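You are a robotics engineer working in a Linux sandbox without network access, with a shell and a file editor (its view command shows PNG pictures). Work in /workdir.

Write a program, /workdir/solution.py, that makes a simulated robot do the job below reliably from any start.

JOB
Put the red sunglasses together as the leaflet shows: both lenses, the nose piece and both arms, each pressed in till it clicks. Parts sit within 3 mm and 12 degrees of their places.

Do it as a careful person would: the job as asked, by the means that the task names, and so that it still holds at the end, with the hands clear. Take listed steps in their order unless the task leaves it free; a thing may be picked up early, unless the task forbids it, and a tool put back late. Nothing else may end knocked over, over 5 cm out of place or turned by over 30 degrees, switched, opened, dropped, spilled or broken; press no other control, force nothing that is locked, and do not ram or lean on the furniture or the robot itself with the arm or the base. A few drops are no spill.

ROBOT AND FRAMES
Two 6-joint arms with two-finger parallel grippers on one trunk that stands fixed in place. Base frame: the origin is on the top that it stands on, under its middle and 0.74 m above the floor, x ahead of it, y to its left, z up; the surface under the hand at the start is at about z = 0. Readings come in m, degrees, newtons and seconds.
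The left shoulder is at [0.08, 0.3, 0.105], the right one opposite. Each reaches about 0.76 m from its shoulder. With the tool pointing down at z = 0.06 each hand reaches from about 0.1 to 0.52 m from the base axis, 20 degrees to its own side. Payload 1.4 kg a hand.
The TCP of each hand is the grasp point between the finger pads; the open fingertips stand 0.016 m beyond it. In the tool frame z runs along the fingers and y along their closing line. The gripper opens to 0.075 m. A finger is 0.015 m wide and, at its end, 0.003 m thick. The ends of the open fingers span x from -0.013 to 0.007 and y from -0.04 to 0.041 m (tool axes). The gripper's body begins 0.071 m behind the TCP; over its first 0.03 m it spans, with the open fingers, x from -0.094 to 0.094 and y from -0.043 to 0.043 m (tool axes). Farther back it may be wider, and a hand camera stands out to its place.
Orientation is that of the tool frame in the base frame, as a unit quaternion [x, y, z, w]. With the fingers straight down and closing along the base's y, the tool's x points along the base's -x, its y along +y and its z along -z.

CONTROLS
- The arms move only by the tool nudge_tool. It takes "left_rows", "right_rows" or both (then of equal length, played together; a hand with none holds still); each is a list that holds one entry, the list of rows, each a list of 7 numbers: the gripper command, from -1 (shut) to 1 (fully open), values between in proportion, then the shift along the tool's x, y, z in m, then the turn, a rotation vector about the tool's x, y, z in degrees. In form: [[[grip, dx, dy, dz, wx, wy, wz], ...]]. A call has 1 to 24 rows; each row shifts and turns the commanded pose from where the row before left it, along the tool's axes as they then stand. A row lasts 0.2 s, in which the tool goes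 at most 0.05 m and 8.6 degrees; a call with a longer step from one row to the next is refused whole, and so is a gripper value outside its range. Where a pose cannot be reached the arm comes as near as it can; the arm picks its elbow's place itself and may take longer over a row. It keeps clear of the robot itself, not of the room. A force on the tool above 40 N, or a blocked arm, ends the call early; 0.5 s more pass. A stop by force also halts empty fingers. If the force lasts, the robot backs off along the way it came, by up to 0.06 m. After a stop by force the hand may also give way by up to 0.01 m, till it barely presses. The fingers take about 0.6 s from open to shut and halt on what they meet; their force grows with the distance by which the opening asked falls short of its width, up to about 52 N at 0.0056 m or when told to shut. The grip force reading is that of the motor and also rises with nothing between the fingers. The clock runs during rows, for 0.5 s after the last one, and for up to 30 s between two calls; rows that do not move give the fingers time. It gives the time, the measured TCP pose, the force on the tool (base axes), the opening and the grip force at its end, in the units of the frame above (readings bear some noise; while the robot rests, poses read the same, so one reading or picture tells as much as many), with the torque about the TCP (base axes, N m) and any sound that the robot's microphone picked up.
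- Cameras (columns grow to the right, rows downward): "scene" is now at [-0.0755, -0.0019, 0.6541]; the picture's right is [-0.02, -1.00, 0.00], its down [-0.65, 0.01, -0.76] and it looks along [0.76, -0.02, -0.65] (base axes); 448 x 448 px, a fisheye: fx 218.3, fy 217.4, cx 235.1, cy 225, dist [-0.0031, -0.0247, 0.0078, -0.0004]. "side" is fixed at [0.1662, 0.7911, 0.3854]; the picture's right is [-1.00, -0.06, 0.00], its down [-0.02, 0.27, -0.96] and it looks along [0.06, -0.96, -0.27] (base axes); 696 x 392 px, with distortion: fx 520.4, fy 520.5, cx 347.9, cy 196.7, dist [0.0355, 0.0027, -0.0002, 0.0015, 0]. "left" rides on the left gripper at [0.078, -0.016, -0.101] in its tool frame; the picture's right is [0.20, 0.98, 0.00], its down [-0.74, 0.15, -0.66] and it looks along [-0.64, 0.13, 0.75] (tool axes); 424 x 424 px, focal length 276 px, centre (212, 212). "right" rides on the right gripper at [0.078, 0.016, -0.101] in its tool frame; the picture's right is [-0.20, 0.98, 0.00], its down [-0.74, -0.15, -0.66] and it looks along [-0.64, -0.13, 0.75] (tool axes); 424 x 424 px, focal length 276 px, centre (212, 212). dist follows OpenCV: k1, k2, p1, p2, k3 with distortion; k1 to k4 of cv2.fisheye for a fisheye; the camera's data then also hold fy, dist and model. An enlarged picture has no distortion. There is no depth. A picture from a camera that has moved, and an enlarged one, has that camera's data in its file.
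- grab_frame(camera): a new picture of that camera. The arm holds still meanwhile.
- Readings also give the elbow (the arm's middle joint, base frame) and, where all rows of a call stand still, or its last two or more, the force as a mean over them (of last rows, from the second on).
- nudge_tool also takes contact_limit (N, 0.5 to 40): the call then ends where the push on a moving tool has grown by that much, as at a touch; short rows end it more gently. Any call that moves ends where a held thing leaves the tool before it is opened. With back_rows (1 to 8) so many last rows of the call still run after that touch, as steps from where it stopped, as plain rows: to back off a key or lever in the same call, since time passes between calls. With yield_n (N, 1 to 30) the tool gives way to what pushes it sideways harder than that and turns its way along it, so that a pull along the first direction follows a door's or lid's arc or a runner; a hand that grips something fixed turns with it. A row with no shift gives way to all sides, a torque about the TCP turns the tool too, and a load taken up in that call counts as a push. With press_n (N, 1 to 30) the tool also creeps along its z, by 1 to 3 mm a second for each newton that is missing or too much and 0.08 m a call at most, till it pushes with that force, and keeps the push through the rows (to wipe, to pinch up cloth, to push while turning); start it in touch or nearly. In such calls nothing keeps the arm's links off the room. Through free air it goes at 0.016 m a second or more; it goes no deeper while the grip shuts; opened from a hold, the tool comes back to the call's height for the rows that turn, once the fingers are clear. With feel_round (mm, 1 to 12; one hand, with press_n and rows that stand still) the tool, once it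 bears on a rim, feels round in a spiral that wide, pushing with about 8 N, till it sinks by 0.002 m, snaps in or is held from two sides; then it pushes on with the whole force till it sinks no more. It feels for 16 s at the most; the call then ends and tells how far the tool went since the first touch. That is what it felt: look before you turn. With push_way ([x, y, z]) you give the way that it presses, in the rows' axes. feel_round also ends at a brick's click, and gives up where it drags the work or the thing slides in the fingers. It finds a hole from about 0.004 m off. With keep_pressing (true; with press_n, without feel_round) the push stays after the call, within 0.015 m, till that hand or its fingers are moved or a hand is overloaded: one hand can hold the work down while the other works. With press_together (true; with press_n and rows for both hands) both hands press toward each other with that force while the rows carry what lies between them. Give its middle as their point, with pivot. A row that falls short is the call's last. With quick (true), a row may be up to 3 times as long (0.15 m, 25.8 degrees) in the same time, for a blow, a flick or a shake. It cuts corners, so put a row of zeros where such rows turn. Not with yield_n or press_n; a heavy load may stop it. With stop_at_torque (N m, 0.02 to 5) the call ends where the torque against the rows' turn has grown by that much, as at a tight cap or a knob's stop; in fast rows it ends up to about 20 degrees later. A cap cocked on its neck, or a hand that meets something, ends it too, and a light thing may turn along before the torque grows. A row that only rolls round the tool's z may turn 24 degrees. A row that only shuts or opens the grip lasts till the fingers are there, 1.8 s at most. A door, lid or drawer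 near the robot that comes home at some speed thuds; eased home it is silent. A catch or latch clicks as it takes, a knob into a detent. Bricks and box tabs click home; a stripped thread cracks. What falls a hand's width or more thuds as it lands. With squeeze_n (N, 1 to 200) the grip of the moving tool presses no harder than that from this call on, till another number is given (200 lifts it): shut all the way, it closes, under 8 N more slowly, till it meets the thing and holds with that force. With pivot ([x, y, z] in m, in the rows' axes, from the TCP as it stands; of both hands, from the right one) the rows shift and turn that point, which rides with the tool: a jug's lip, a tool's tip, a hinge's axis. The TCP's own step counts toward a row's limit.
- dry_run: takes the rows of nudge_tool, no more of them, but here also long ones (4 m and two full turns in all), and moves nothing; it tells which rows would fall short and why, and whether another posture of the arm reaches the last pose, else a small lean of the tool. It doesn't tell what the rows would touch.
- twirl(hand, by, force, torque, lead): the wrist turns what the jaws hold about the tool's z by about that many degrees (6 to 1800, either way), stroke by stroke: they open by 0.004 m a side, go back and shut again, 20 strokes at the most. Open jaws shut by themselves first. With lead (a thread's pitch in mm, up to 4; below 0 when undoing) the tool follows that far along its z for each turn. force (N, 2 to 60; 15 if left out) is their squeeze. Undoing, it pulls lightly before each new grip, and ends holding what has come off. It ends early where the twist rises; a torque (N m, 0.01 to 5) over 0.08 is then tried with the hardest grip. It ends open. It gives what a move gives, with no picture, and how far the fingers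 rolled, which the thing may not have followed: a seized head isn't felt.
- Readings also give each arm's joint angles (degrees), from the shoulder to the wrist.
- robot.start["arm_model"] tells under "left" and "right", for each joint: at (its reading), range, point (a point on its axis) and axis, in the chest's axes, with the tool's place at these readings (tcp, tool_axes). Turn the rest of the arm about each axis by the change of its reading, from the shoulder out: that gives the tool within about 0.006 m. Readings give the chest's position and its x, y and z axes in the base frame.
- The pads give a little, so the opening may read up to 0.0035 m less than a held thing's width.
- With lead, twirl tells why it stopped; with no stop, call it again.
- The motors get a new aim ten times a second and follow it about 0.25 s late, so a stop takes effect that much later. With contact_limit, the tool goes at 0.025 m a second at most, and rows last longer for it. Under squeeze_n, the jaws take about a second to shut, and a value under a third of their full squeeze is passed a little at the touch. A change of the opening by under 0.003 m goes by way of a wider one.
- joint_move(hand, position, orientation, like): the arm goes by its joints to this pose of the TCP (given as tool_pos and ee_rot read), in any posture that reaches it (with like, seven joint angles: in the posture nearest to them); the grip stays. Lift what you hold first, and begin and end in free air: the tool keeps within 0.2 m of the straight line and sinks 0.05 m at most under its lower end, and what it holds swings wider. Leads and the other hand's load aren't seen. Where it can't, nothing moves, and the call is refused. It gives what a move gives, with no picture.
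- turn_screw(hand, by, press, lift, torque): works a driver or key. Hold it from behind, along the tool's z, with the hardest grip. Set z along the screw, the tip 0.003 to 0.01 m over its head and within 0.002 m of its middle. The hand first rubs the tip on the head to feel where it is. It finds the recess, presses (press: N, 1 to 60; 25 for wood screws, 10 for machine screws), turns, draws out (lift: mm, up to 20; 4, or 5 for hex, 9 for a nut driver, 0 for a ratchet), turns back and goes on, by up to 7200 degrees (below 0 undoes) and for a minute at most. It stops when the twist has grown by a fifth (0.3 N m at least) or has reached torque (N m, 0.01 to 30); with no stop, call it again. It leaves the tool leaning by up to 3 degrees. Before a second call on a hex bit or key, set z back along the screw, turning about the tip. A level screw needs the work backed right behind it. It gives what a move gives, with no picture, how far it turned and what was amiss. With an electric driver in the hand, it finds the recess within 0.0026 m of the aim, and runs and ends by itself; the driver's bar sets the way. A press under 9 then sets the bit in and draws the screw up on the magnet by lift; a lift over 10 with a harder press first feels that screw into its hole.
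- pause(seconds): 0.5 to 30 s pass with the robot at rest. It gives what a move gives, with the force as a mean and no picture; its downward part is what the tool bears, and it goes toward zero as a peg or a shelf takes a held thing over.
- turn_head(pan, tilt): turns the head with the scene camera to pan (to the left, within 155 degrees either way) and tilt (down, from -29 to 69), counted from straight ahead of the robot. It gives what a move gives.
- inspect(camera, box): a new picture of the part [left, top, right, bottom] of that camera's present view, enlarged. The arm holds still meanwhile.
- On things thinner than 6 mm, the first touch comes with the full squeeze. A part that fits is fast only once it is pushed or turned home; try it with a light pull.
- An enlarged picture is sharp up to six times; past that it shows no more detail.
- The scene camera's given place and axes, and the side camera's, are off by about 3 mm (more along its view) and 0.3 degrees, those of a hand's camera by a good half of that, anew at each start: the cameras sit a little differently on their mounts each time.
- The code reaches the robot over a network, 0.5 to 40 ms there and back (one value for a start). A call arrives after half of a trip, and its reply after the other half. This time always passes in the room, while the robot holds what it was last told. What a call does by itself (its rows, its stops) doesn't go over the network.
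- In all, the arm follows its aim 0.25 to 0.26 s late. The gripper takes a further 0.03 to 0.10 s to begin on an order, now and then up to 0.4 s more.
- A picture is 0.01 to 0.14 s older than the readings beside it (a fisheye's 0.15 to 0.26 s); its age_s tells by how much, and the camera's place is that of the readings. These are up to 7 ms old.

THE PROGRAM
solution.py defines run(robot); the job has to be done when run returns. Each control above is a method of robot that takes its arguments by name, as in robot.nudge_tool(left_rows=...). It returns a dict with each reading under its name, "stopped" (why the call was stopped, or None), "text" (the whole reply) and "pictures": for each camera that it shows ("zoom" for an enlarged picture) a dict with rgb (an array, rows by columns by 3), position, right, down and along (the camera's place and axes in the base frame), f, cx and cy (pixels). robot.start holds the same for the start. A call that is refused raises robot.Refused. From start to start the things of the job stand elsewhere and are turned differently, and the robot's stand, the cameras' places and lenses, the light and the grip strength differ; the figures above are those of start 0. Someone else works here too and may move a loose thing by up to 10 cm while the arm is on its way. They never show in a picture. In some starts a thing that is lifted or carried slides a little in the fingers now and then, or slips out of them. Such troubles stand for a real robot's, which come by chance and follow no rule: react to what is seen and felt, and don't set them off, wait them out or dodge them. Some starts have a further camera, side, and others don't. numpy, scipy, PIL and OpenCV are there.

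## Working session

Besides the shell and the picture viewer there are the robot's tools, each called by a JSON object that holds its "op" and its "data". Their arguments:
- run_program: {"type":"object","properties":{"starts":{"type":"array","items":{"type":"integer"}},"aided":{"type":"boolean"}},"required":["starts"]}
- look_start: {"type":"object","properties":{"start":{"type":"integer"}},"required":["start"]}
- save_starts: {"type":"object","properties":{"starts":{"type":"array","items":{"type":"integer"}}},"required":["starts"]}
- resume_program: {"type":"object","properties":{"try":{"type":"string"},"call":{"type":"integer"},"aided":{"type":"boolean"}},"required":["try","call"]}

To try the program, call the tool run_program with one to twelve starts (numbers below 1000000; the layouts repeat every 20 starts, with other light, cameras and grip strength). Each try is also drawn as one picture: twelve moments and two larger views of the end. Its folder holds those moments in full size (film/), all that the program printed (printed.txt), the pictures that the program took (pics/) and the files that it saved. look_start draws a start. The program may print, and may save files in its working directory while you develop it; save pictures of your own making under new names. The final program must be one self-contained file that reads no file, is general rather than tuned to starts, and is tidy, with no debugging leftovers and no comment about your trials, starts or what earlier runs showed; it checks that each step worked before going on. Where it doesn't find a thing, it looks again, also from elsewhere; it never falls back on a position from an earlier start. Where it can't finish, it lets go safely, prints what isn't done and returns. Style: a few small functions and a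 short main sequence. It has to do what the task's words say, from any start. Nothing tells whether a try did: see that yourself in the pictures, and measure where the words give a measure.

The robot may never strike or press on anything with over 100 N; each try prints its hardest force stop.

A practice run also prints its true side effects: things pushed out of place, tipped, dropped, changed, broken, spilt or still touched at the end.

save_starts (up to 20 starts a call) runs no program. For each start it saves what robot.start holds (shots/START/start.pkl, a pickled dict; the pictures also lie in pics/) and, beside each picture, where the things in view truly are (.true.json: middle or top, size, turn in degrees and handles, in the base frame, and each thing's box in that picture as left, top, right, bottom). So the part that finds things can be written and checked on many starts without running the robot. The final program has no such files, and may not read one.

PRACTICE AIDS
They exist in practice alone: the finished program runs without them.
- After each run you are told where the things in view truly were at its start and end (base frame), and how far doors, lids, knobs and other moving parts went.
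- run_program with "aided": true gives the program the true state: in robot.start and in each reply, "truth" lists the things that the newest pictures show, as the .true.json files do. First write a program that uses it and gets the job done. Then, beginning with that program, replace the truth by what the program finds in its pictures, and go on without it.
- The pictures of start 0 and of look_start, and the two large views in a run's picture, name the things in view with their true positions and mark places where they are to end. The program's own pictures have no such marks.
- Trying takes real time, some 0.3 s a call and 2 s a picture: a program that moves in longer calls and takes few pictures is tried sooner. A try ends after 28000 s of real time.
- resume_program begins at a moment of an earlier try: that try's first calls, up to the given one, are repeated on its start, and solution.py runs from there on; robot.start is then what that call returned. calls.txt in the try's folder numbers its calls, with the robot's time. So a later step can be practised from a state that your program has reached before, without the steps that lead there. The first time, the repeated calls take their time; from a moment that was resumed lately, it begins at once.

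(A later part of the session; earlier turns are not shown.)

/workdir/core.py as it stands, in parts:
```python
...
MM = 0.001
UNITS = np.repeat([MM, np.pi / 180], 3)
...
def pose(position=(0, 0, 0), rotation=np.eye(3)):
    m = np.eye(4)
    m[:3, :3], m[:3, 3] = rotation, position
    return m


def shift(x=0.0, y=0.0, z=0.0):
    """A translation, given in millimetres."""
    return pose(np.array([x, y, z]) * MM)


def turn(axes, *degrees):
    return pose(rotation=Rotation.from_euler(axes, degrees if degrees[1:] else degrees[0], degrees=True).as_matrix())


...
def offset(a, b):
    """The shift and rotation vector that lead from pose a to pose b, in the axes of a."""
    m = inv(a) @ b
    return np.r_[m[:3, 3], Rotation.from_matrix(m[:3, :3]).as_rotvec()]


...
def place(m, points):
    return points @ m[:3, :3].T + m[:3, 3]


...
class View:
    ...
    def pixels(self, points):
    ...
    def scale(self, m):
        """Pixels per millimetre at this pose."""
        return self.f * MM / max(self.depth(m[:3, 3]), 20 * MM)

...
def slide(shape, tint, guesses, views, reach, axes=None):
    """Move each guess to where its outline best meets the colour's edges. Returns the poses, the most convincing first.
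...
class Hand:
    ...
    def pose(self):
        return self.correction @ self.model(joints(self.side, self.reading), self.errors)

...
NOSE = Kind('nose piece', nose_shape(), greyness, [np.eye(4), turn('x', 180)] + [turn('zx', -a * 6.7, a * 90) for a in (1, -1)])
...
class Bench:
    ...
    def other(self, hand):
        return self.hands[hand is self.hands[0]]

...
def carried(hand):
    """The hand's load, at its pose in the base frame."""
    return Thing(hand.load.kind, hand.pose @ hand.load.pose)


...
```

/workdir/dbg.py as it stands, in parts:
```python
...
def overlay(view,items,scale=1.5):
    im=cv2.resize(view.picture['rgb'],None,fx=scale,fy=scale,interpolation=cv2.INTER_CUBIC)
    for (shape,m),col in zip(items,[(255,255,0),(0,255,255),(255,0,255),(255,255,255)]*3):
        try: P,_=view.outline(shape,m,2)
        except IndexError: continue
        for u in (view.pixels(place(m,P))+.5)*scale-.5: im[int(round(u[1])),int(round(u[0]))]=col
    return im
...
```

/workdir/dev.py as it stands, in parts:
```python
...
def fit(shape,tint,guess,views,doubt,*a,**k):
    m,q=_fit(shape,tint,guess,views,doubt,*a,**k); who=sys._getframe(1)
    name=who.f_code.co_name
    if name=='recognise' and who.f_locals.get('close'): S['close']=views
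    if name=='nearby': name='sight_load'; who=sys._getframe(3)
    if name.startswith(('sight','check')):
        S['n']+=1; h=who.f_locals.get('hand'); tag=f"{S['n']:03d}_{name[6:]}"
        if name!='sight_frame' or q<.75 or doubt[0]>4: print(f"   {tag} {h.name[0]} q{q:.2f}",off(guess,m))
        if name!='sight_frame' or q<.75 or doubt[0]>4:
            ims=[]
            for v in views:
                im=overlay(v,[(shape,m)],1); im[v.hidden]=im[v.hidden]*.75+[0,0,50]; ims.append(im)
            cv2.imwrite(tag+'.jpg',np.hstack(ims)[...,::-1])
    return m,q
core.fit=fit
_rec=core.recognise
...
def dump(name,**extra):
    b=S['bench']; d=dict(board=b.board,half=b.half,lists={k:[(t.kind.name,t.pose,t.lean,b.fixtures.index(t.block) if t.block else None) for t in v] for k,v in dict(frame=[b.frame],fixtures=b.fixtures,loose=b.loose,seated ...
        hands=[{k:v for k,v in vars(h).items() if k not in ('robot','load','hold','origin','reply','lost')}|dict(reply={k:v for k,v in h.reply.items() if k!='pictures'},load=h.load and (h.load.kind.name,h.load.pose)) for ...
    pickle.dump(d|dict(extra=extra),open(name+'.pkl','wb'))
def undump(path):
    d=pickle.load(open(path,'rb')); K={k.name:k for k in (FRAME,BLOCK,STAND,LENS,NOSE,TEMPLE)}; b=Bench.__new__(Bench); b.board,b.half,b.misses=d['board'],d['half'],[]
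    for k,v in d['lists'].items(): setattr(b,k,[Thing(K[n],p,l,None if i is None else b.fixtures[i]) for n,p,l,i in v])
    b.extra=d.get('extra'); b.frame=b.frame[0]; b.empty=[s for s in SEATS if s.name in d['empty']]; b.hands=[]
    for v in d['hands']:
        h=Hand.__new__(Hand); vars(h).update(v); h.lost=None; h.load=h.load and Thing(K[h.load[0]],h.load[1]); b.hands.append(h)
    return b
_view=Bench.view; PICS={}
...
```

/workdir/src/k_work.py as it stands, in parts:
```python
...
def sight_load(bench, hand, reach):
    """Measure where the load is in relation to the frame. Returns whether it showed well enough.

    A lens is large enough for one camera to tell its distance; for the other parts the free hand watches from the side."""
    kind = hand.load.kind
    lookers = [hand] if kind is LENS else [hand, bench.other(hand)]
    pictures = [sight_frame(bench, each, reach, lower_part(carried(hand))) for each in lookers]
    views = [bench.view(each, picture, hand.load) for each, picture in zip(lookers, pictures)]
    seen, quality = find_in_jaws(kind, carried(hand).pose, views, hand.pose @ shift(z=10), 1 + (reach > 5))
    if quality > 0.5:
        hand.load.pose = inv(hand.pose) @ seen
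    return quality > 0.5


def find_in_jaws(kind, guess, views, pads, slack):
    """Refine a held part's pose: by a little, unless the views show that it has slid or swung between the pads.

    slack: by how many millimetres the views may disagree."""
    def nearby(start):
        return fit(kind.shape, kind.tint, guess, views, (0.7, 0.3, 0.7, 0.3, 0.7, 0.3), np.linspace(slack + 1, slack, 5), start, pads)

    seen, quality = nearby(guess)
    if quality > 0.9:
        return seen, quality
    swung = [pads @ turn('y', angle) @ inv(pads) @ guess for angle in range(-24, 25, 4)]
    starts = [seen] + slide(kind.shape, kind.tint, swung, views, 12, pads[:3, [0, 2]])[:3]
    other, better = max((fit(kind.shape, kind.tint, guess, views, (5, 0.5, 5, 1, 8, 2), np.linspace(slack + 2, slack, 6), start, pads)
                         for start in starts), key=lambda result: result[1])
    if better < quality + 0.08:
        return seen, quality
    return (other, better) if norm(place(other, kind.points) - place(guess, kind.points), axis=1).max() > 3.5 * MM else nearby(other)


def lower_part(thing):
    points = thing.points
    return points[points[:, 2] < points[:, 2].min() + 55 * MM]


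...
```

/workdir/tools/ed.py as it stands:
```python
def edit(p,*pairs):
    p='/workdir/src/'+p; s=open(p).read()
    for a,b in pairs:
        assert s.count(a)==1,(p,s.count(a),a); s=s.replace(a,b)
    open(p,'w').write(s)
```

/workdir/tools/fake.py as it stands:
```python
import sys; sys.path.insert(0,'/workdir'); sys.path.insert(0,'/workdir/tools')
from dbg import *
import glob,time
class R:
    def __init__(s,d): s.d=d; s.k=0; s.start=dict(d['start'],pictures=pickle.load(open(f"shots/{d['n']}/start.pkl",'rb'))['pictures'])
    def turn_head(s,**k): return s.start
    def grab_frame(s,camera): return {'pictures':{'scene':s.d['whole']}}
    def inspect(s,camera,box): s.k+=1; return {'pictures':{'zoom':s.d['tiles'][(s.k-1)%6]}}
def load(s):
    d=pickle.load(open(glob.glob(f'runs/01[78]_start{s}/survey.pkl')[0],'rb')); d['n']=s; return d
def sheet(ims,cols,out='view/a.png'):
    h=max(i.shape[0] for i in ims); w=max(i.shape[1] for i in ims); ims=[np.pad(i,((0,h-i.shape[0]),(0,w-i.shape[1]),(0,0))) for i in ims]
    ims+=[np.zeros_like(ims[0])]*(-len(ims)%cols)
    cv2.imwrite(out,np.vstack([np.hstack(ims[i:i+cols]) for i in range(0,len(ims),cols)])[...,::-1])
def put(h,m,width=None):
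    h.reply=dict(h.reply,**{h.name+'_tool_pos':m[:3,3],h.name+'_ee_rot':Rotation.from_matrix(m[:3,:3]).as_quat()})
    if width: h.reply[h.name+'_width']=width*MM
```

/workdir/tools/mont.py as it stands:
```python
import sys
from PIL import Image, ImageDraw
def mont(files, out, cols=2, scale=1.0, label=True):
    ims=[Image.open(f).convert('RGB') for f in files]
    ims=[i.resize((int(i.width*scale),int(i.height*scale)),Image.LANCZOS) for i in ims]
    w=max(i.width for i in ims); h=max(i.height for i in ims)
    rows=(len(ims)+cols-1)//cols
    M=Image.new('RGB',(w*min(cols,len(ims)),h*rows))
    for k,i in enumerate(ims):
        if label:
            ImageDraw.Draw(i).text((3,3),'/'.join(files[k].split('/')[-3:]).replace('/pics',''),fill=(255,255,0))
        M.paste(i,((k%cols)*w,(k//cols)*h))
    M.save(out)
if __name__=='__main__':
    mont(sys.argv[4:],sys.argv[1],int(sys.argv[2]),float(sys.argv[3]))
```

```bash
cd /workdir && grep -n "load\|Setback\|go_and_watch\|take" runs/040_start118/log.txt | sed -n '/nose piece is not/,$p' | head -12 | cut -c1-170; grep -B8 -m1 "not to be seen in" runs/040_start118/log.txt | cut -c1-170; grep -B8 -m1 "not to be seen in" runs/040_start121/log.txt | cut -c1-170; echo; sed -n '/fit_part  nose/,$p' runs/040_start123/log.txt | head -40 | cut -c1-170
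```

```text
66:Setback: the nose piece is not to be seen in the hand.
71:[173 t200] go_and_watch right [ 295.9 -244.9  110.2] [-179.9   24.4  -75.7]
74:   060_load l q0.40 [-0.39 -0.08  0.47] [-0.   0.1  0. ]
75:   061_load l q0.39 [-0.39 -0.07  0.46] [-0.   0.1  0. ]
76:[175 t200] sight_load False err [24.43  4.52 40.  ] [ 0.1 -1.  -0.2] held [0.3  0.9  0.56] [ 0.4 -0.2 -0.3]
77:Setback: the nose piece is not to be seen in the hand.
82:[195 t224] go_and_watch right [ 294.7 -245.   109.8] [179.6  25.1 -75.1]
85:   068_load l q0.42 [-0.52 -0.1   0.29] [-0.   0.1  0. ]
86:   069_load l q0.42 [-0.52 -0.1   0.29] [-0.   0.1  0. ]
87:[197 t224] sight_load False err [20.89  1.5  38.59] [-0.5 -0.3 -0.1] held [0.3  0.9  0.56] [ 0.4 -0.2 -0.3]
88:Setback: the nose piece is not to be seen in the hand.
93:[215 t248] go_and_watch right [ 296.2 -247.3  110.8] [179.8  24.4 -75.4]
[148 t166] take w 14.2 held [0.3  0.9  0.56] [ 0.4 -0.2 -0.3]
   046_frame l q0.95 [ 0.7  -1.74 -0.33] [0.3 0.3 0.6]
[152 t176] go_and_watch right [ 297.4 -244.   111.8] [-179.9   24.6  -75.3]
   048_frame l q0.95 [-0.67  0.16 -0.24] [ 0.   0.  -0.1]
   050_frame r q0.86 [-4.01  2.14 -2.53] [-0.3  1.   0.1]
   052_load l q0.45 [-0.45 -0.11  0.42] [-0.   0.1  0. ]
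   053_load l q0.45 [-0.45 -0.11  0.42] [-0.   0.1  0. ]
[154 t176] sight_load False err [19.95  2.98 40.57] [-0.3 -0.5 -0.4] held [0.3  0.9  0.56] [ 0.4 -0.2 -0.3]
Setback: the nose piece is not to be seen in the hand.
[129 t159] take w 13.1 held [ 1.15 -1.12 -0.98] [-0.4 -0.3  0.2]
   040_frame l q0.98 [-0.57 -1.62  0.35] [0.  1.  0.5]
[133 t170] go_and_watch right [ 294.  -246.2  107.2] [179.9  24.9 -75.6]
   042_frame l q0.98 [ 0.33 -0.2  -0.06] [ 0.1  0.3 -0.2]
   044_frame r q0.85 [-2.08  5.73  1.27] [ 0.1  1.9 -0.4]
   046_load l q0.44 [-0.15  0.23  0.47] [ 0.   0.2 -0.1]
   047_load l q0.44 [-0.15  0.23  0.47] [ 0.   0.2 -0.1]
[135 t170] sight_load False err [18.91  2.25 42.27] [ 0.  -1.5 -0.9] held [ 1.15 -1.12 -0.98] [-0.4 -0.3  0.2]
Setback: the nose piece is not to be seen in the hand.

[121 t143] fit_part  nose piece
[121 t143] plan left grip 7 skew 0 at [68.4 53.8  0. ] [ -0.1   0.  -37.1] stop [375.3  99.3   8. ] [ 0.  0. 60.]
[121 t143] hover 
   049_thing l q0.75 [-2.58  1.05  3.21] [ 0.6  0.2 -1. ]
   050_thing l q0.37 [ 1.87  2.29 -0.86] [-0.2 -0.2  1.6]
   take failed: width 24.2 want 13.2
Setback: the nose piece is not where it was.
[135 t169] back_off 
[149] survey frame [274.  73.   8.] 1; arm [354. -68.  12.] -0; arm [354. 214.  12.] 0; nose piece [68. 54.  0.] -37 hints []
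[149 t180] fit_part  nose piece
[149 t180] plan left grip 7 skew 0 at [68.4 53.9  0. ] [ -0.1  -0.  -37.1] stop [375.3  99.3   8. ] [ 0.  0. 60.]
[149 t180] hover 
   051_thing l q0.74 [-0.58  0.17  0.25] [ 0.8  0.1 -1.2]
   052_thing l q0.42 [ 0.32  1.05 -0.47] [ 0.1 -0.1  2.1]
   take failed: width 24.0 want 13.2
Setback: the nose piece is not where it was.
[159 t201] back_off 
[171] survey frame [274.  73.   8.] 1; arm [354. -68.  12.] -0; arm [354. 214.  12.] 0; nose piece [68. 54.  0.] -37 hints []
[171 t212] fit_part  nose piece
[171 t212] plan left grip 7 skew 0 at [68.4 53.9  0. ] [ -0.1  -0.  -37.1] stop [375.3  99.3   8. ] [ 0.  0. 60.]
[171 t212] hover 
   053_thing l q0.80 [-0.7   0.14 -0.1 ] [ 0.7  0.  -1.1]
   054_thing l q0.49 [ 0.3   1.09 -1.26] [0.7 0.1 0.8]
   take failed: width 23.9 want 13.2
Setback: the nose piece is not where it was.
[181 t235] back_off 
[194] survey frame [274.  73.   8.] 1; arm [354. -68.  12.] -0; arm [354. 214.  12.] 0; nose piece [68. 54.  0.] -37 hints []
[194 t246] fit_part  nose piece
[194 t246] plan left grip 7 skew 0 at [68.4 53.9  0. ] [ -0.1  -0.  -37.3] stop [375.3  99.3   8. ] [ 0.  0. 60.]
[194 t246] hover 
   055_thing l q0.73 [-0.2  0.1  0.1] [ 0.8  0.1 -1. ]
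   056_thing l q0.41 [ 0.45  1.3  -0.64] [ 0.  -0.   2.3]
   take failed: width 23.9 want 13.2
Setback: the nose piece is not where it was.
[202 t267] back_off 
[215] survey frame [274.  73.   8.] 1; arm [354. -68.  12.] -0; arm [354. 214.  12.] 0; nose piece [68. 54.  0.] -37 hints []
[215 t279] fit_part  nose piece
[215 t279] plan left grip 7 skew 0 at [68.4 53.8  0. ] [ -0.1  -0.  -37.3] stop [375.3  99.3   8. ] [ 0.  0. 60.]
[215 t279] hover 
[218 t297] go_and_watch left [113.4 104.4  43.8] [179.9  24.7  29.8]
```

```bash
cd /workdir && python3 tools/mont.py view/a.png 4 1 runs/040_start123/{049,050,053,054}_thing.jpg; python3 tools/mont.py view/b.png 2 1 runs/040_start118/052_load.jpg runs/040_start121/046_load.jpg; python3 -c "
import cv2,numpy as np
a,b=cv2.imread('view/a.png'),cv2.imread('view/b.png'); cv2.imwrite('view/a.png',np.vstack([a[:,:1696],b[:,:1696]]))"
```

```text
(no output)
```

View /workdir/view/a.png

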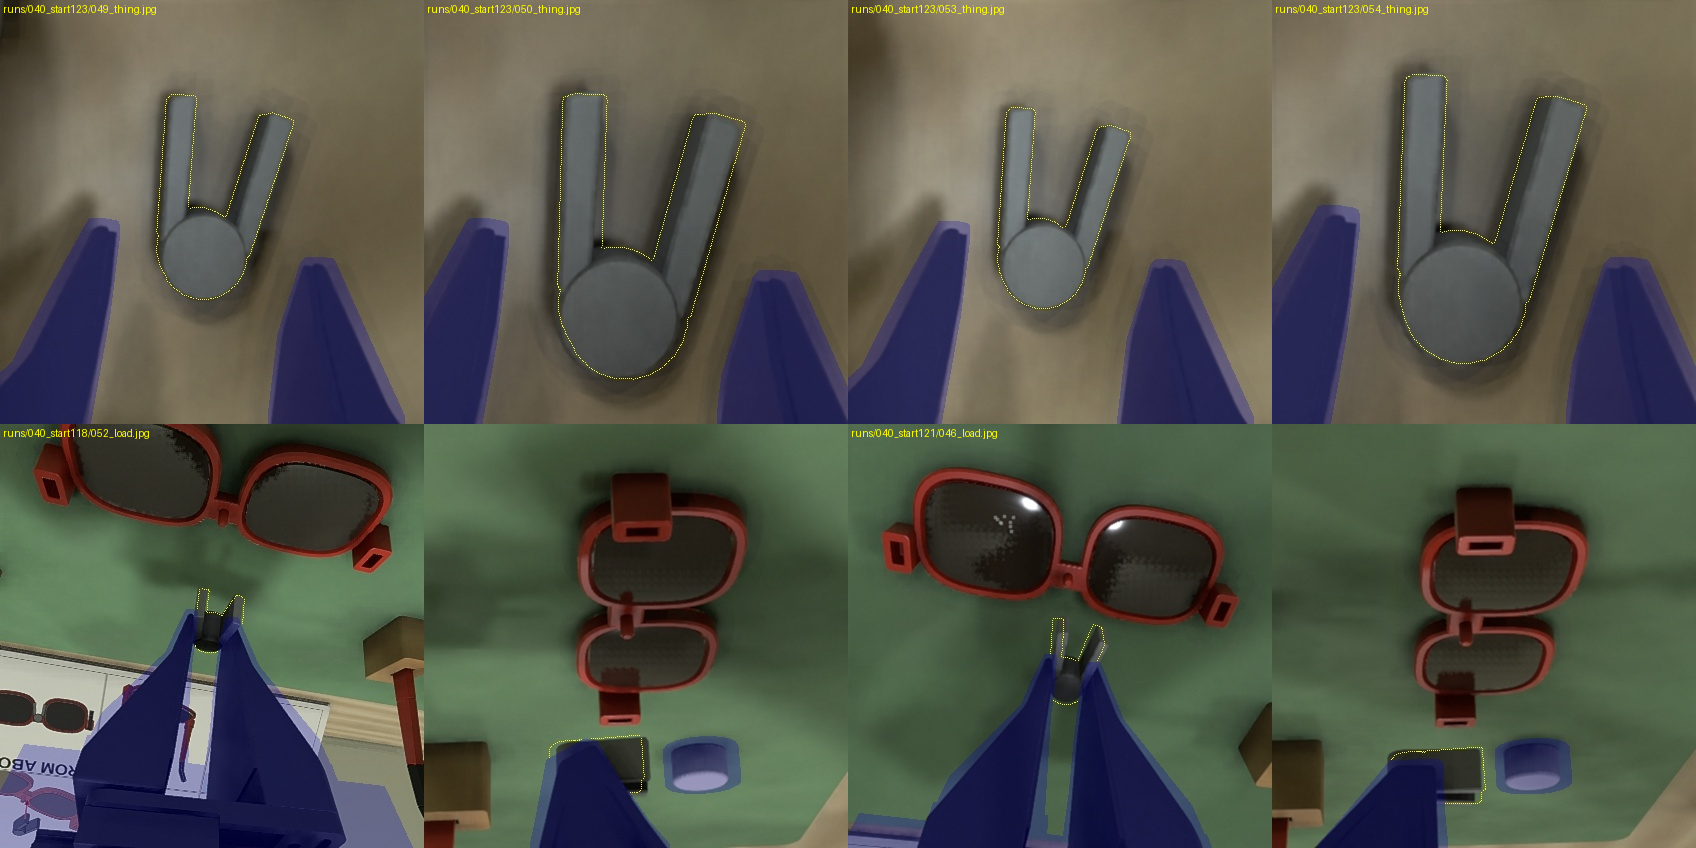

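```bash
cd /workdir && cat > /tmp/g.py <<'E'
import sys,glob,json; sys.path.insert(0,'/workdir'); sys.path.insert(0,'/workdir/tools')
import dev
from dev import *
from fake import sheet
core.fit=dev._fit
ims=[]
def show(v,m,fs):
    c=v.pixels(place(m,NOSE.middle)); r=int(24*v.scale(m)); sl=np.s_[max(0,int(c[1])-r):int(c[1])+r,max(0,int(c[0])-r):int(c[0])+r]
    ims.append(cv2.resize(np.clip(overlay(v,[(NOSE.shape,m)],1)[sl]*1.6,0,255).astype(np.uint8),(280,280)))
    for f in fs: ims.append(cv2.resize(np.repeat(np.clip(f(v.rgb)[sl]*140+50,0,255).astype(np.uint8)[...,None],3,2),(280,280)))
for f in ('runs/040_start118/load_nose_053.pkl','runs/040_start121/load_nose_047.pkl'):
    b=undump(f); h=[x for x in b.hands if x.name==b.extra['hand']][0]
    for e in (h,b.other(h)):
        v=dev._view(b,e,b.extra['pics'][e.name],h.load); print(e.gain,v.scale(carried(h).pose)); show(v,carried(h).pose,[greyness,blueness])
sheet(ims,6)
E
python3 /tmp/g.py
```

```text
[0.99 1.   1.02] 2.269838510691076
[0.95 1.   1.01] 3.3277972057044796
[0.98 1.   1.  ] 2.598146862962606
[0.94 1.   1.01] 3.304227204508028
```

View /workdir/view/a.png

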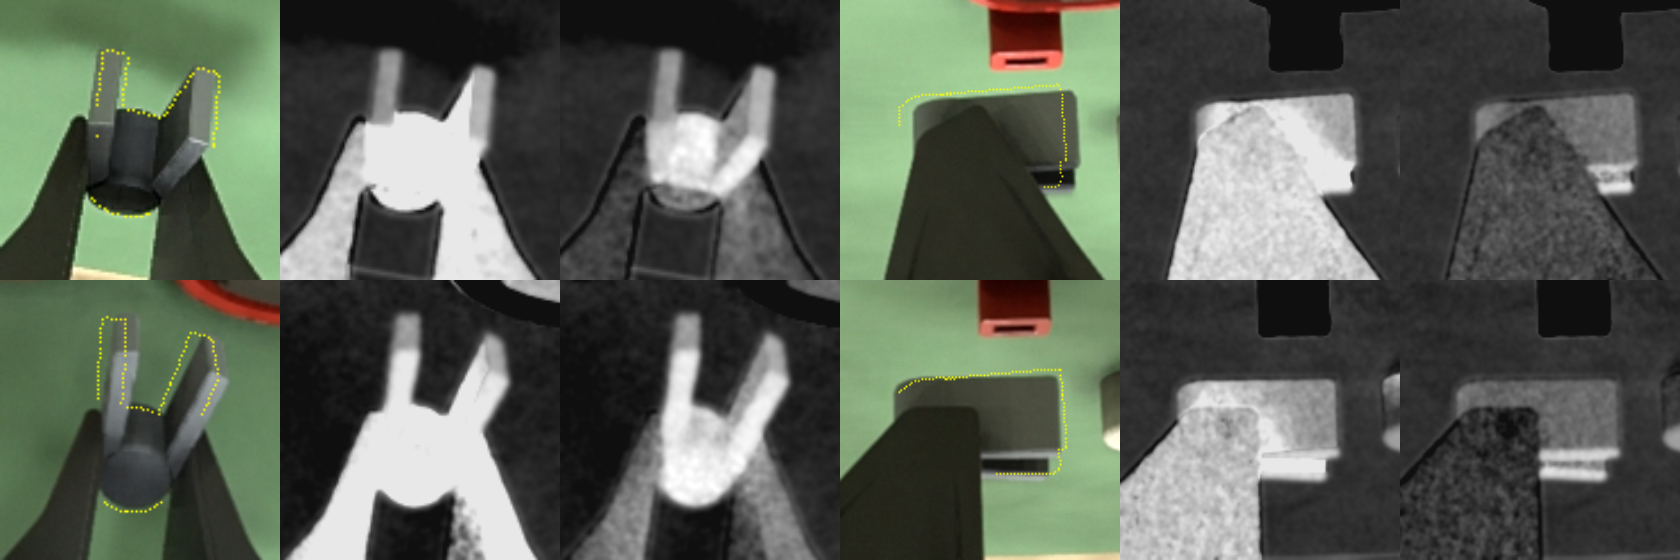

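```bash
cd /workdir && cat > /tmp/t.py <<'E'
import sys,glob; sys.path.insert(0,'/workdir')
import dev
from dev import *
core.fit=fit=dev._fit
def fj(kind,guess,views,pads,fresh,V):
    def nearby(start):
        return fit(kind.shape,kind.tint,guess,views,V['narrow'],(2,1.5,1.2,1,1),start,pads)
    seen,quality=nearby(guess)
    if quality>0.9: return seen,quality
    swung=[pads@turn('y',a)@inv(pads)@guess for a in range(-24,25,4)]
    starts=[seen]+slide(kind.shape,kind.tint,swung,views,12,pads[:3,[0,2]])[:3]
    other,better=max((fit(kind.shape,kind.tint,guess,views,V['wide'],V['r'],s,pads) for s in starts),key=lambda r:r[1])
    if better<quality+0.08: return seen,quality
    return (other,better) if fresh or norm(place(other,kind.points)-place(guess,kind.points),axis=1).max()>3.5*MM else nearby(other)
VS=[dict(narrow=(.7,.3,.7,.3,.7,.3),wide=(5,.5,5,1,8,2),r=(3,2,1.5,1.2,1,1)),dict(narrow=(.7,.4,.7,.3,.7,.7),wide=(5,1,5,1,8,4),r=(3,2,1.5,1.2,1,1))]
V=VS[int(sys.argv[1])]
for d in sorted(glob.glob('runs/037_start*')+glob.glob('runs/040_start*')):
    fs=sorted(glob.glob(d+'/load_nose*.pkl'))
    if len(fs)<2: continue
    E=[]; load=None
    B=[undump(f) for f in fs]; k=max(i for i,b in enumerate(B) if b.extra['reach']>5 and (i==0 or B[i-1].extra['reach']>5))
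    for b in [B[0]]+B[k+1:k+4]:
        h=[x for x in b.hands if x.name==b.extra['hand']][0]
        views=[dev._view(b,e,b.extra['pics'][e.name],h.load) for e in (h,b.other(h))]
        pads,taken=h.pose@shift(z=10),h.pose@inv(b.extra['hold'])
        if load is None: load=b.extra['before']; o=offset(taken,h.pose@load)/UNITS; E.append([*o[:3],*o[4:],0])
        m,q=fj(NOSE,h.pose@load,views,pads,b.extra['reach']>5,V)
        if q>.5: load=inv(h.pose)@m
        o=offset(taken,h.pose@load)/UNITS; E.append([*o[:3],*o[4:],q])
    print(d[-3:],' | '.join(' '.join(f'{x:4.1f}' for x in e[:5])+f" q{e[5]:.2f}"[:6*(e[5]>0)] for e in E))
E
python3 /tmp/t.py 0 > /tmp/p1.txt & python3 /tmp/t.py 1 > /tmp/p2.txt; wait; cat /tmp/p1.txt; echo; cat /tmp/p2.txt
```

```text
t61  1.5  0.5  0.4 -0.2  0.0 |  1.7  0.1  0.7  3.6  0.5 q0.69 |  0.7  0.1  1.1  3.7  0.5 q0.65 |  0.4  0.1  0.9  3.7  0.5 q0.68 |  0.2  0.1  0.9  3.7  0.5 q0.67
t62  0.1 -0.4 -0.6  0.1 -0.2 |  1.2 -0.2  0.7  3.1 -1.4 q0.70 |  0.3 -0.3  0.5  3.1 -1.3 q0.70 |  0.0 -0.4  0.3  3.1 -1.3 q0.83 |  0.0 -0.4  0.3  3.1 -1.3 q0.83
t64  0.2  0.1 -0.2  0.1  0.1 | -0.3  0.1  0.9  6.4  1.2 q0.69 | -1.2  0.2  1.0  6.3  1.2 q0.81 | -1.2  0.2  0.6  6.1  1.2 q0.62
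t68  1.1 -0.6  0.1 -0.2  0.1 |  3.1 -0.4  1.5 -1.0 -0.8 q0.76 |  3.1 -0.4  1.5 -1.0 -0.8 q0.49 |  3.1 -0.4  1.5 -1.0 -0.8 q0.46
t69 -0.6 -0.0  0.3  0.1 -0.2 | -0.9  0.0  0.9  0.3 -0.2 q0.82 | -1.4 -0.1  0.9  0.4 -0.1 q0.72 | -1.6 -0.1  0.9  0.5 -0.1 q0.65 | -1.7 -0.2  0.7  0.6 -0.1 q0.72
t72  0.6 -0.9 -0.2 -0.0 -0.1 |  0.8 -0.6  0.5  1.5 -1.7 q0.81 |  1.4 -0.7  0.1  1.6 -1.6 q0.84 |  1.3 -0.7  0.1  1.6 -1.6 q0.70 |  1.2 -0.7 -0.1  1.6 -1.6 q0.79
t75  0.5  1.4 -1.1 -0.1  0.1 |  1.4  1.0 -0.6  0.7  1.0 q0.78 |  0.9  1.0 -0.7  0.9  1.0 q0.67 |  0.5  1.0 -0.7  1.1  1.0 q0.70 |  0.7  0.9 -0.8  1.1  1.1 q0.68
112 -0.2  0.8 -1.8  0.3 -0.1 | -0.9  0.3 -0.7  0.7  0.1 q0.75 | -0.4 -0.0 -1.3  0.7  0.2 q0.85 | -0.2 -0.2 -1.3  0.9  0.2 q0.85 | -0.3 -0.3 -1.3  1.1  0.2 q0.81
113 -0.0  0.5 -0.1  0.0  0.2 | -0.4  0.2  0.5  0.2  0.3 q0.76 | -0.2  0.1  0.6  0.4  0.3 q0.65 |  0.0  0.2  0.7  0.6  0.3 q0.73
114 -0.5 -0.6 -0.6  0.0  0.2 | -0.6 -0.2  0.5  0.3  0.1 q0.71 | -0.7 -0.1  0.5  0.5  0.0 q0.52 | -0.5 -0.1  0.4  0.5  0.0 q0.51 | -0.6  0.1  0.6  0.7 -0.0 q0.67
115  0.3  0.3 -0.8 -0.1 -0.1 |  0.4  0.1  0.0  0.0 -0.1 q0.79 |  0.5  0.1 -0.0  0.1 -0.1 q0.55 |  0.7  0.1  0.2  0.1 -0.1 q0.64 |  1.0  0.1  0.0  0.1 -0.1 q0.73
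116  0.1  0.3  0.4  0.1 -0.1 |  2.3  0.1  1.2 -0.0  0.9 q0.78 |  1.2  0.2  1.0  0.1  0.8 q0.67 |  0.9  0.1  0.9  0.3  0.9 q0.76 |  0.7  0.1  1.2  0.5  0.9 q0.91
117  0.3  0.1 -0.5 -0.1  0.1 |  0.9  0.1  0.6 -0.3  0.1 q0.68 |  1.0  0.0 -0.2 -0.4  0.1 q0.68 |  1.1 -0.1 -0.3 -0.5  0.1 q0.68 |  1.1 -0.0 -0.2 -0.4  0.0 q0.77
118  0.3  0.9  0.6 -0.2 -0.3 | -1.6  0.6  2.1  0.2  0.9 q0.69 |  1.0  0.5 -0.4  1.4  1.0 q0.51 |  1.0  0.5 -0.4  1.4  1.0 q0.41 |  1.0  0.5 -0.4  1.4  1.0 q0.42
119 -1.0 -0.2 -0.5  0.2 -0.0 | -1.3  0.0 -0.4  0.3 -0.1 q0.81 | -0.8 -0.2 -0.4  0.4 -0.0 q0.68 | -0.7 -0.2 -0.5  0.4  0.0 q0.71
121  1.1 -1.1 -1.0 -0.3  0.2 | -0.1 -0.4 -0.7  1.9 -2.9 q0.78 | -0.2 -0.5 -0.6  2.0 -2.9 q0.55 | -0.3 -0.6 -0.4  2.2 -2.9 q0.60
129  0.6  0.2  0.9 -0.2  0.1 |  0.5 -0.1  1.4 -0.1  0.2 q0.70 |  0.6 -0.0  1.7  0.1  0.2 q0.55 |  0.6 -0.1  1.8  0.2  0.2 q0.74 |  0.7 -0.2  1.8  0.4  0.2 q0.68

t61  1.5  0.5  0.4 -0.2  0.0 |  1.5 -0.2  0.5  4.1 -0.4 q0.74 |  0.5 -0.2  0.9  4.2 -0.4 q0.71 |  0.2 -0.2  0.8  4.2 -0.5 q0.71 |  0.1 -0.2  0.8  4.1 -0.5 q0.68
t62  0.1 -0.4 -0.6  0.1 -0.2 |  0.7 -0.3  0.2  5.2 -1.7 q0.69 | -0.0 -0.5  0.0  5.2 -1.6 q0.72 | -0.2 -0.5 -0.2  5.0 -1.6 q0.75 | -0.2 -0.5 -0.1  4.9 -1.6 q0.79
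t64  0.2  0.1 -0.2  0.1  0.1 | -0.3  0.5  1.1  5.9  2.3 q0.73 | -1.2  0.6  1.1  5.9  2.3 q0.87 | -1.2  0.6  0.7  5.6  2.4 q0.65
t68  1.1 -0.6  0.1 -0.2  0.1 |  3.1 -0.3  1.4 -0.8 -0.7 q0.77 |  3.1 -0.3  1.4 -0.8 -0.7 q0.49 |  3.1 -0.3  1.4 -0.8 -0.7 q0.46
t69 -0.6 -0.0  0.3  0.1 -0.2 | -0.9  0.0  0.9  0.3 -0.3 q0.82 | -1.4 -0.1  0.9  0.4 -0.1 q0.73 | -1.6 -0.1  0.9  0.5 -0.0 q0.65 | -1.7 -0.1  0.7  0.6  0.0 q0.71
t72  0.6 -0.9 -0.2 -0.0 -0.1 |  0.8 -0.4  0.6  0.2 -0.7 q0.75 |  1.4 -0.4  0.4  0.4 -0.6 q0.82 |  1.3 -0.4  0.3  0.5 -0.5 q0.68 |  1.2 -0.4  0.1  0.7 -0.5 q0.81
t75  0.5  1.4 -1.1 -0.1  0.1 |  1.3  0.9 -0.5 -0.0  0.5 q0.75 |  0.9  0.9 -0.6  0.1  0.6 q0.65 |  0.6  1.0 -0.6  0.4  0.6 q0.70 |  0.7  0.9 -0.7  0.4  0.8 q0.69
112 -0.2  0.8 -1.8  0.3 -0.1 | -0.8  0.3 -0.7  0.7  0.3 q0.77 | -0.3 -0.1 -1.4  0.7  0.6 q0.84 | -0.2 -0.2 -1.3  0.8  0.4 q0.86 | -0.3 -0.2 -1.3  1.0  0.4 q0.81
113 -0.0  0.5 -0.1  0.0  0.2 | -0.5  0.1  0.6  0.3  0.7 q0.80 | -0.3  0.2  0.6  0.4  0.7 q0.69 |  0.0  0.3  0.6  0.7  0.8 q0.75
114 -0.5 -0.6 -0.6  0.0  0.2 | -0.5 -0.2  0.5  0.2 -0.1 q0.73 | -0.6 -0.1  0.5  0.4 -0.3 q0.53 | -0.3 -0.1  0.5  0.4 -0.3 q0.53 | -0.4  0.0  0.6  0.6 -0.5 q0.68
115  0.3  0.3 -0.8 -0.1 -0.1 |  0.4  0.1  0.0  0.1  0.1 q0.79 |  0.5  0.1 -0.0  0.1 -0.0 q0.54 |  0.7  0.1  0.2  0.1 -0.1 q0.64 |  1.0  0.1  0.0  0.1 -0.1 q0.75
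116  0.1  0.3  0.4  0.1 -0.1 |  2.3  0.1  1.2 -0.0  0.9 q0.78 |  1.2  0.1  1.0  0.1  0.7 q0.67 |  0.9  0.1  0.8  0.2  0.9 q0.76 |  0.7  0.1  1.2  0.5  1.0 q0.91
117  0.3  0.1 -0.5 -0.1  0.1 |  0.9  0.1  0.6 -0.2 -0.1 q0.69 |  1.0 -0.0 -0.2 -0.4 -0.1 q0.67 |  1.1 -0.1 -0.3 -0.4 -0.1 q0.68 |  1.1 -0.1 -0.3 -0.4 -0.2 q0.77
118  0.3  0.9  0.6 -0.2 -0.3 | -1.6  0.6  2.1  0.2  1.3 q0.72 | -1.6  0.6  2.1  0.2  1.3 q0.45 | -1.9  0.4  1.6  0.3  1.3 q0.61 | -1.6  0.4  1.2  0.3  1.2 q0.68
119 -1.0 -0.2 -0.5  0.2 -0.0 | -1.3  0.0 -0.4  0.3 -0.3 q0.80 | -0.8 -0.2 -0.5  0.4  0.1 q0.66 | -0.7 -0.2 -0.6  0.4  0.3 q0.73
121  1.1 -1.1 -1.0 -0.3  0.2 |  0.0 -0.3 -0.8  2.0 -2.9 q0.79 | -0.2 -0.5 -0.6  2.1 -2.7 q0.55 | -0.2 -0.5 -0.4  2.3 -2.6 q0.60
129  0.6  0.2  0.9 -0.2  0.1 |  0.5 -0.0  1.4 -0.0  0.4 q0.68 |  0.6  0.0  1.7  0.1  0.3 q0.54 |  0.6 -0.1  1.8  0.3  0.2 q0.73 |  0.7 -0.2  1.8  0.4  0.3 q0.68
```

```bash
cd /workdir && python3 - <<'E'
s=open('/tmp/t.py').read()
s=s.replace("V['narrow'],(2,1.5,1.2,1,1)","np.array(V['narrow'])*(1+2*fresh),V['r'][1-fresh:]").replace("if fresh or norm","if norm")
s=s.replace("VS=[dict(narrow=(.7,.3,.7,.3,.7,.3),wide=(5,.5,5,1,8,2),r=(3,2,1.5,1.2,1,1)),dict(narrow=(.7,.4,.7,.3,.7,.7),wide=(5,1,5,1,8,4),r=(3,2,1.5,1.2,1,1))]",
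"VS=[dict(narrow=(.7,.3,.7,.3,.5,.7),wide=(5,1,5,1,8,3),r=(3,2,1.5,1.2,1,1)),dict(narrow=(.7,.3,.7,.3,.5,.7),wide=(5,1,5,1,8,3),r=(3,2.5,2,1.7,1.4,1.4))]")
open('/tmp/t.py','w').write(s)
E
python3 /tmp/t.py 0 > /tmp/p1.txt & python3 /tmp/t.py 1 > /tmp/p2.txt; wait; cut -c1-125 /tmp/p1.txt; echo; cut -c1-125 /tmp/p2.txt
```

```text
t61  1.5  0.5  0.4 -0.2  0.0 |  0.3  0.1  1.8  0.1 -0.2 q0.77 |  0.7 -0.1  2.0  0.2 -0.1 q0.79 |  0.7 -0.1  1.8  0.2 -0.2 q0.
t62  0.1 -0.4 -0.6  0.1 -0.2 | -0.4 -0.1  1.5  0.5 -1.6 q0.79 | -0.0 -0.3  1.1  0.5 -1.2 q0.81 |  0.2 -0.3  0.9  0.5 -1.1 q0.
t64  0.2  0.1 -0.2  0.1  0.1 |  0.8 -0.1  2.3  0.8  0.3 q0.74 | -0.4 -0.1  2.4  0.9  0.3 q0.77 | -0.7 -0.0  1.9  0.9  0.3 q0.
t68  1.1 -0.6  0.1 -0.2  0.1 |  3.1 -0.2  1.2 -0.3 -0.4 q0.74 |  3.1 -0.2  1.2 -0.3 -0.4 q0.49 |  3.1 -0.2  1.2 -0.3 -0.4 q0.
t69 -0.6 -0.0  0.3  0.1 -0.2 | -0.9  0.0  1.0  0.2 -0.4 q0.83 | -1.3 -0.1  0.9  0.3 -0.0 q0.72 | -1.6 -0.1  0.9  0.3 -0.0 q0.
t72  0.6 -0.9 -0.2 -0.0 -0.1 |  0.8 -0.4  0.7  0.5 -1.0 q0.82 |  1.4 -0.4  0.4  0.6 -0.7 q0.82 |  1.3 -0.5  0.3  0.7 -0.6 q0.
t75  0.5  1.4 -1.1 -0.1  0.1 |  1.4  0.7 -0.4  0.1  0.4 q0.76 |  0.9  0.8 -0.5  0.2  0.3 q0.65 |  0.5  0.8 -0.5  0.3  0.3 q0.
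112 -0.2  0.8 -1.8  0.3 -0.1 | -0.9  0.1 -0.7  0.8  0.1 q0.80 | -0.4 -0.1 -1.3  0.8  0.5 q0.83 | -0.2 -0.2 -1.3  0.9  0.4 q0.
113 -0.0  0.5 -0.1  0.0  0.2 | -0.8  0.1  0.8  0.4  1.1 q0.79 | -0.8  0.1  0.7  0.5  1.0 q0.69 | -0.1  0.3  0.7  0.6  0.8 q0.
114 -0.5 -0.6 -0.6  0.0  0.2 | -0.6 -0.2  0.6  0.3 -0.3 q0.73 | -0.6 -0.1  0.5  0.4 -0.5 q0.52 | -0.3 -0.2  0.5  0.4 -0.5 q0.
115  0.3  0.3 -0.8 -0.1 -0.1 |  0.4  0.1  0.1  0.0  0.1 q0.79 |  0.4  0.1 -0.0  0.1  0.0 q0.55 |  0.7  0.1  0.2  0.1 -0.0 q0.
116  0.1  0.3  0.4  0.1 -0.1 |  0.5  0.1  1.2  0.1  0.2 q0.71 |  0.8  0.1  1.1  0.2  0.3 q0.75 |  0.8  0.0  0.9  0.2  0.6 q0.
117  0.3  0.1 -0.5 -0.1  0.1 |  1.1  0.1  0.8 -0.8 -0.5 q0.67 |  1.1 -0.1 -0.1 -0.8 -0.4 q0.69 |  1.1 -0.2 -0.2 -0.8 -0.4 q0.
118  0.3  0.9  0.6 -0.2 -0.3 | -1.5  0.5  2.1  0.1  0.7 q0.71 | -1.5  0.5  2.1  0.1  0.7 q0.42 | -1.6  0.4  1.5  0.1  0.8 q0.
119 -1.0 -0.2 -0.5  0.2 -0.0 | -1.5  0.1 -0.3  0.4 -0.3 q0.81 | -0.9 -0.1 -0.4  0.5  0.1 q0.68 | -0.8 -0.2 -0.5  0.5  0.4 q0.
121  1.1 -1.1 -1.0 -0.3  0.2 |  0.2 -0.1 -0.6  0.6 -2.3 q0.76 |  0.0 -0.2 -0.5  0.7 -2.2 q0.57 | -0.0 -0.3 -0.6  0.7 -2.1 q0.
129  0.6  0.2  0.9 -0.2  0.1 |  0.2  0.0  1.6 -0.1  0.9 q0.70 |  0.6  0.1  1.8 -0.1  0.7 q0.55 |  0.7  0.1  1.9  0.0  0.6 q0.

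t61  1.5  0.5  0.4 -0.2  0.0 |  0.4  0.1  1.7  0.1  0.0 q0.78 |  0.7 -0.0  1.9  0.2  0.1 q0.87 |  0.7 -0.0  1.8  0.3  0.1 q0.
t62  0.1 -0.4 -0.6  0.1 -0.2 | -0.2 -0.0  1.5  0.7 -1.3 q0.81 | -0.1 -0.2  1.1  0.6 -1.0 q0.89 |  0.2 -0.2  0.9  0.6 -0.9 q0.
t64  0.2  0.1 -0.2  0.1  0.1 |  0.7 -0.1  2.3  0.7  0.4 q0.79 | -0.3 -0.0  2.3  0.8  0.3 q0.83 | -0.7 -0.0  1.9  0.8  0.4 q0.
t68  1.1 -0.6  0.1 -0.2  0.1 |  3.0 -0.2  1.2 -0.2 -0.4 q0.79 |  3.0 -0.2  1.2 -0.2 -0.4 q0.50 |  3.0 -0.2  1.2 -0.2 -0.4 q0.
t69 -0.6 -0.0  0.3  0.1 -0.2 | -1.0 -0.0  0.9  0.3 -0.6 q0.87 | -1.4 -0.2  0.9  0.3 -0.3 q0.81 | -1.6 -0.2  0.9  0.4 -0.3 q0.
t72  0.6 -0.9 -0.2 -0.0 -0.1 |  0.8 -0.4  0.7  0.4 -1.0 q0.82 |  1.3 -0.4  0.4  0.4 -0.8 q0.90 |  1.4 -0.5  0.3  0.5 -0.7 q0.
t75  0.5  1.4 -1.1 -0.1  0.1 |  1.4  0.8 -0.5  0.1  0.5 q0.82 |  0.9  0.8 -0.6  0.2  0.5 q0.70 |  0.5  0.9 -0.6  0.3  0.5 q0.
112 -0.2  0.8 -1.8  0.3 -0.1 | -0.8  0.2 -0.7  0.8  0.3 q0.82 | -0.4 -0.0 -1.3  0.8  0.6 q0.90 | -0.2 -0.1 -1.3  0.8  0.5 q0.
113 -0.0  0.5 -0.1  0.0  0.2 | -0.7  0.1  0.7  0.3  1.2 q0.81 | -0.6  0.2  0.7  0.4  1.0 q0.73 | -0.1  0.3  0.6  0.5  0.9 q0.
114 -0.5 -0.6 -0.6  0.0  0.2 | -0.5 -0.2  0.6  0.3 -0.3 q0.79 | -0.4 -0.1  0.5  0.3 -0.5 q0.62 | -0.1 -0.2  0.3  0.3 -0.5 q0.
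115  0.3  0.3 -0.8 -0.1 -0.1 |  0.5  0.2  0.1  0.1  0.2 q0.82 |  0.6  0.2 -0.1  0.1  0.1 q0.62 |  0.8  0.2  0.1  0.1  0.1 q0.
116  0.1  0.3  0.4  0.1 -0.1 |  1.1  0.1  1.1  0.2  0.2 q0.70 |  1.0  0.0  0.9  0.2  0.2 q0.81 |  0.9 -0.0  0.8  0.3  0.5 q0.
117  0.3  0.1 -0.5 -0.1  0.1 |  1.1  0.0  0.7 -0.6 -0.4 q0.76 |  1.1 -0.1 -0.1 -0.7 -0.3 q0.74 |  1.1 -0.1 -0.3 -0.7 -0.3 q0.
118  0.3  0.9  0.6 -0.2 -0.3 | -1.5  0.5  2.1  0.0  0.6 q0.82 | -1.5  0.3  1.5  0.0  0.8 q0.56 | -1.5  0.3  1.4  0.1  0.8 q0.
119 -1.0 -0.2 -0.5  0.2 -0.0 | -1.4  0.1 -0.3  0.4 -0.3 q0.81 | -1.0 -0.1 -0.4  0.4  0.1 q0.74 | -0.8 -0.1 -0.6  0.4  0.3 q0.
121  1.1 -1.1 -1.0 -0.3  0.2 |  0.3 -0.1 -0.6  0.5 -2.0 q0.79 |  0.1 -0.2 -0.7  0.5 -1.9 q0.58 |  0.0 -0.2 -0.9  0.5 -1.8 q0.
129  0.6  0.2  0.9 -0.2  0.1 |  0.2  0.0  1.6 -0.1  0.8 q0.71 |  0.5  0.1  1.7 -0.1  0.7 q0.57 |  0.6  0.1  1.8  0.0  0.6 q0.
```

```bash
cd /workdir && python3 - <<'E'
import sys; sys.path.insert(0,'tools')
from ed import edit
s=open('src/k_work.py').read()
a,b=s.index("def find_in_jaws"),s.index("def lower_part")
s=s[:a]+'''def find_in_jaws(kind, guess, views, pads, slack):
    """Refine a held part's pose: by about slack millimetres, unless the views show that it has slid or swung between the pads."""
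    def refined(start, doubt=np.array([1, 0.4, 1, 0.4, 0.7, 1]) * slack):
        return fit(kind.shape, kind.tint, guess, views, doubt, (3, 2.5, 2, 1.6, 1.3, 1.3), start, pads)

    seen, quality = refined(guess)
    if quality > 0.9:
        return seen, quality
    swung = [pads @ turn('y', angle) @ inv(pads) @ guess for angle in range(-24, 25, 4)]
    starts = [seen] + slide(kind.shape, kind.tint, swung, views, 12, pads[:3, [0, 2]])[:3]
    other, better = max((refined(start, (5, 1, 5, 1, 8, 3)) for start in starts), key=lambda result: result[1])
    if better < quality + 0.08:
        return seen, quality
    return (other, better) if norm(place(other, kind.points) - place(guess, kind.points), axis=1).max() > 3.5 * MM else refined(other)


'''+s[b:]
s=s.replace("shift(z=10), 1 + (reach > 5))","shift(z=10), reach / 7)")
open('src/k_work.py','w').write(s)
edit('../dev.py',("if name=='nearby': name='sight_load'; who=sys._getframe(3)","if name=='refined' and sys._getframe(2).f_code.co_name=='find_in_jaws': name='sight_load'; who=sys._getframe(3)"),
("            cv2.imwrite(tag+'.jpg',np.hstack(ims)[...,::-1])\n","            cv2.imwrite(tag+'.jpg',np.hstack(ims)[...,::-1])\n        if name=='sight_thing' and shape is NOSE.shape: pickle.dump((views[0].picture,views[0].camera,views[0].gain,np.packbits(views[0].hidden),guess,m,q,doubt),open(tag+'.pkl','wb'))\n"))
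E
sh tools/build.sh; grep -n "inspect" runs/040_start123/calls.txt | sed -n '/^13[0-9]/p' | head; ls runs/040_start123/pics | grep zoom.png | tr '\n' ' ' | cut -c500-1000; grep -h "_thing" runs/03[0-9]*/log.txt runs/040*/log.txt | awk '{print substr($3,2)}' | sort -n | awk '$1<0.7' | tr '\n' ' '
```

```text
130:130 165.7 s inspect
135:135 168.9 s inspect
oom.png 173_zoom.png 174_zoom.png 175_zoom.png 181_zoom.png 186_zoom.png 194_zoom.png 195_zoom.png 196_zoom.png 197_zoom.png 198_zoom.png 199_zoom.png 205_zoom.png 211_zoom.png 219_zoom.png 220_zoom.png 221_zoom.png 222_zoom.png 223_zoom.png 224_zoom.png 230_zoom.png 233_zoom.png 242_zoom.png 243_zoom.png 244_zoom.png 245_zoom.png 246_zoom.png 247_zoom.png 252_zoom.png 256_zoom.png 259_zoom.png 268_zoom.png 269_zoom.png 270_zoom.png 271_zoom.png 272_zoom.png 273_zoom.png 279_zoom.png 283_zoom.png
0.00 0.00 0.00 0.00 0.00 0.00 0.06 0.07 0.13 0.16 0.18 0.19 0.20 0.22 0.22 0.23 0.24 0.25 0.25 0.26 0.27 0.29 0.35 0.35 0.35 0.36 0.36 0.37 0.38 0.39 0.41 0.41 0.41 0.42 0.42 0.43 0.43 0.44 0.44 0.45 0.46 0.46 0.46 0.47 0.47 0.47 0.47 0.49 0.49 0.50 0.50 0.51 0.52 0.53 0.57 0.57 0.61 0.62 0.63 0.65 0.65 0.65 0.65 0.66 0.66 0.67 0.67 0.68 0.68 0.69 0.69 0.69 0.69 0.69 0.69 
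```

```bash
cd /workdir && cat > /tmp/g.py <<'E'
import sys,glob,json,re; sys.path.insert(0,'/workdir'); sys.path.insert(0,'/workdir/tools')
from fake import *
L=[]
for f in sorted(glob.glob('runs/03[0-9]*/log.txt')+glob.glob('runs/040*/log.txt')):
    kind=None; n=0
    for l in open(f):
        if 'fit_part' in l: kind=l.split()[-1]
        m=re.match(r'\s+(\d+)_thing . q([\d.]+)',l)
        if m and kind=='piece' and .28<float(m[2])<.7 and n<2: L.append((f[:-7]+m[1]+'_thing.jpg',m[2])); n+=1
print(len(L)); ims=[]
for f,q in L[:32]:
    im=cv2.resize(cv2.imread(f),(210,210))[...,::-1].copy(); cv2.putText(im,f[5:-10]+' '+q,(2,12),0,.42,(255,255,0),1); ims.append(im)
sheet(ims,8)
E
python3 /tmp/g.py
```

```text
17
```

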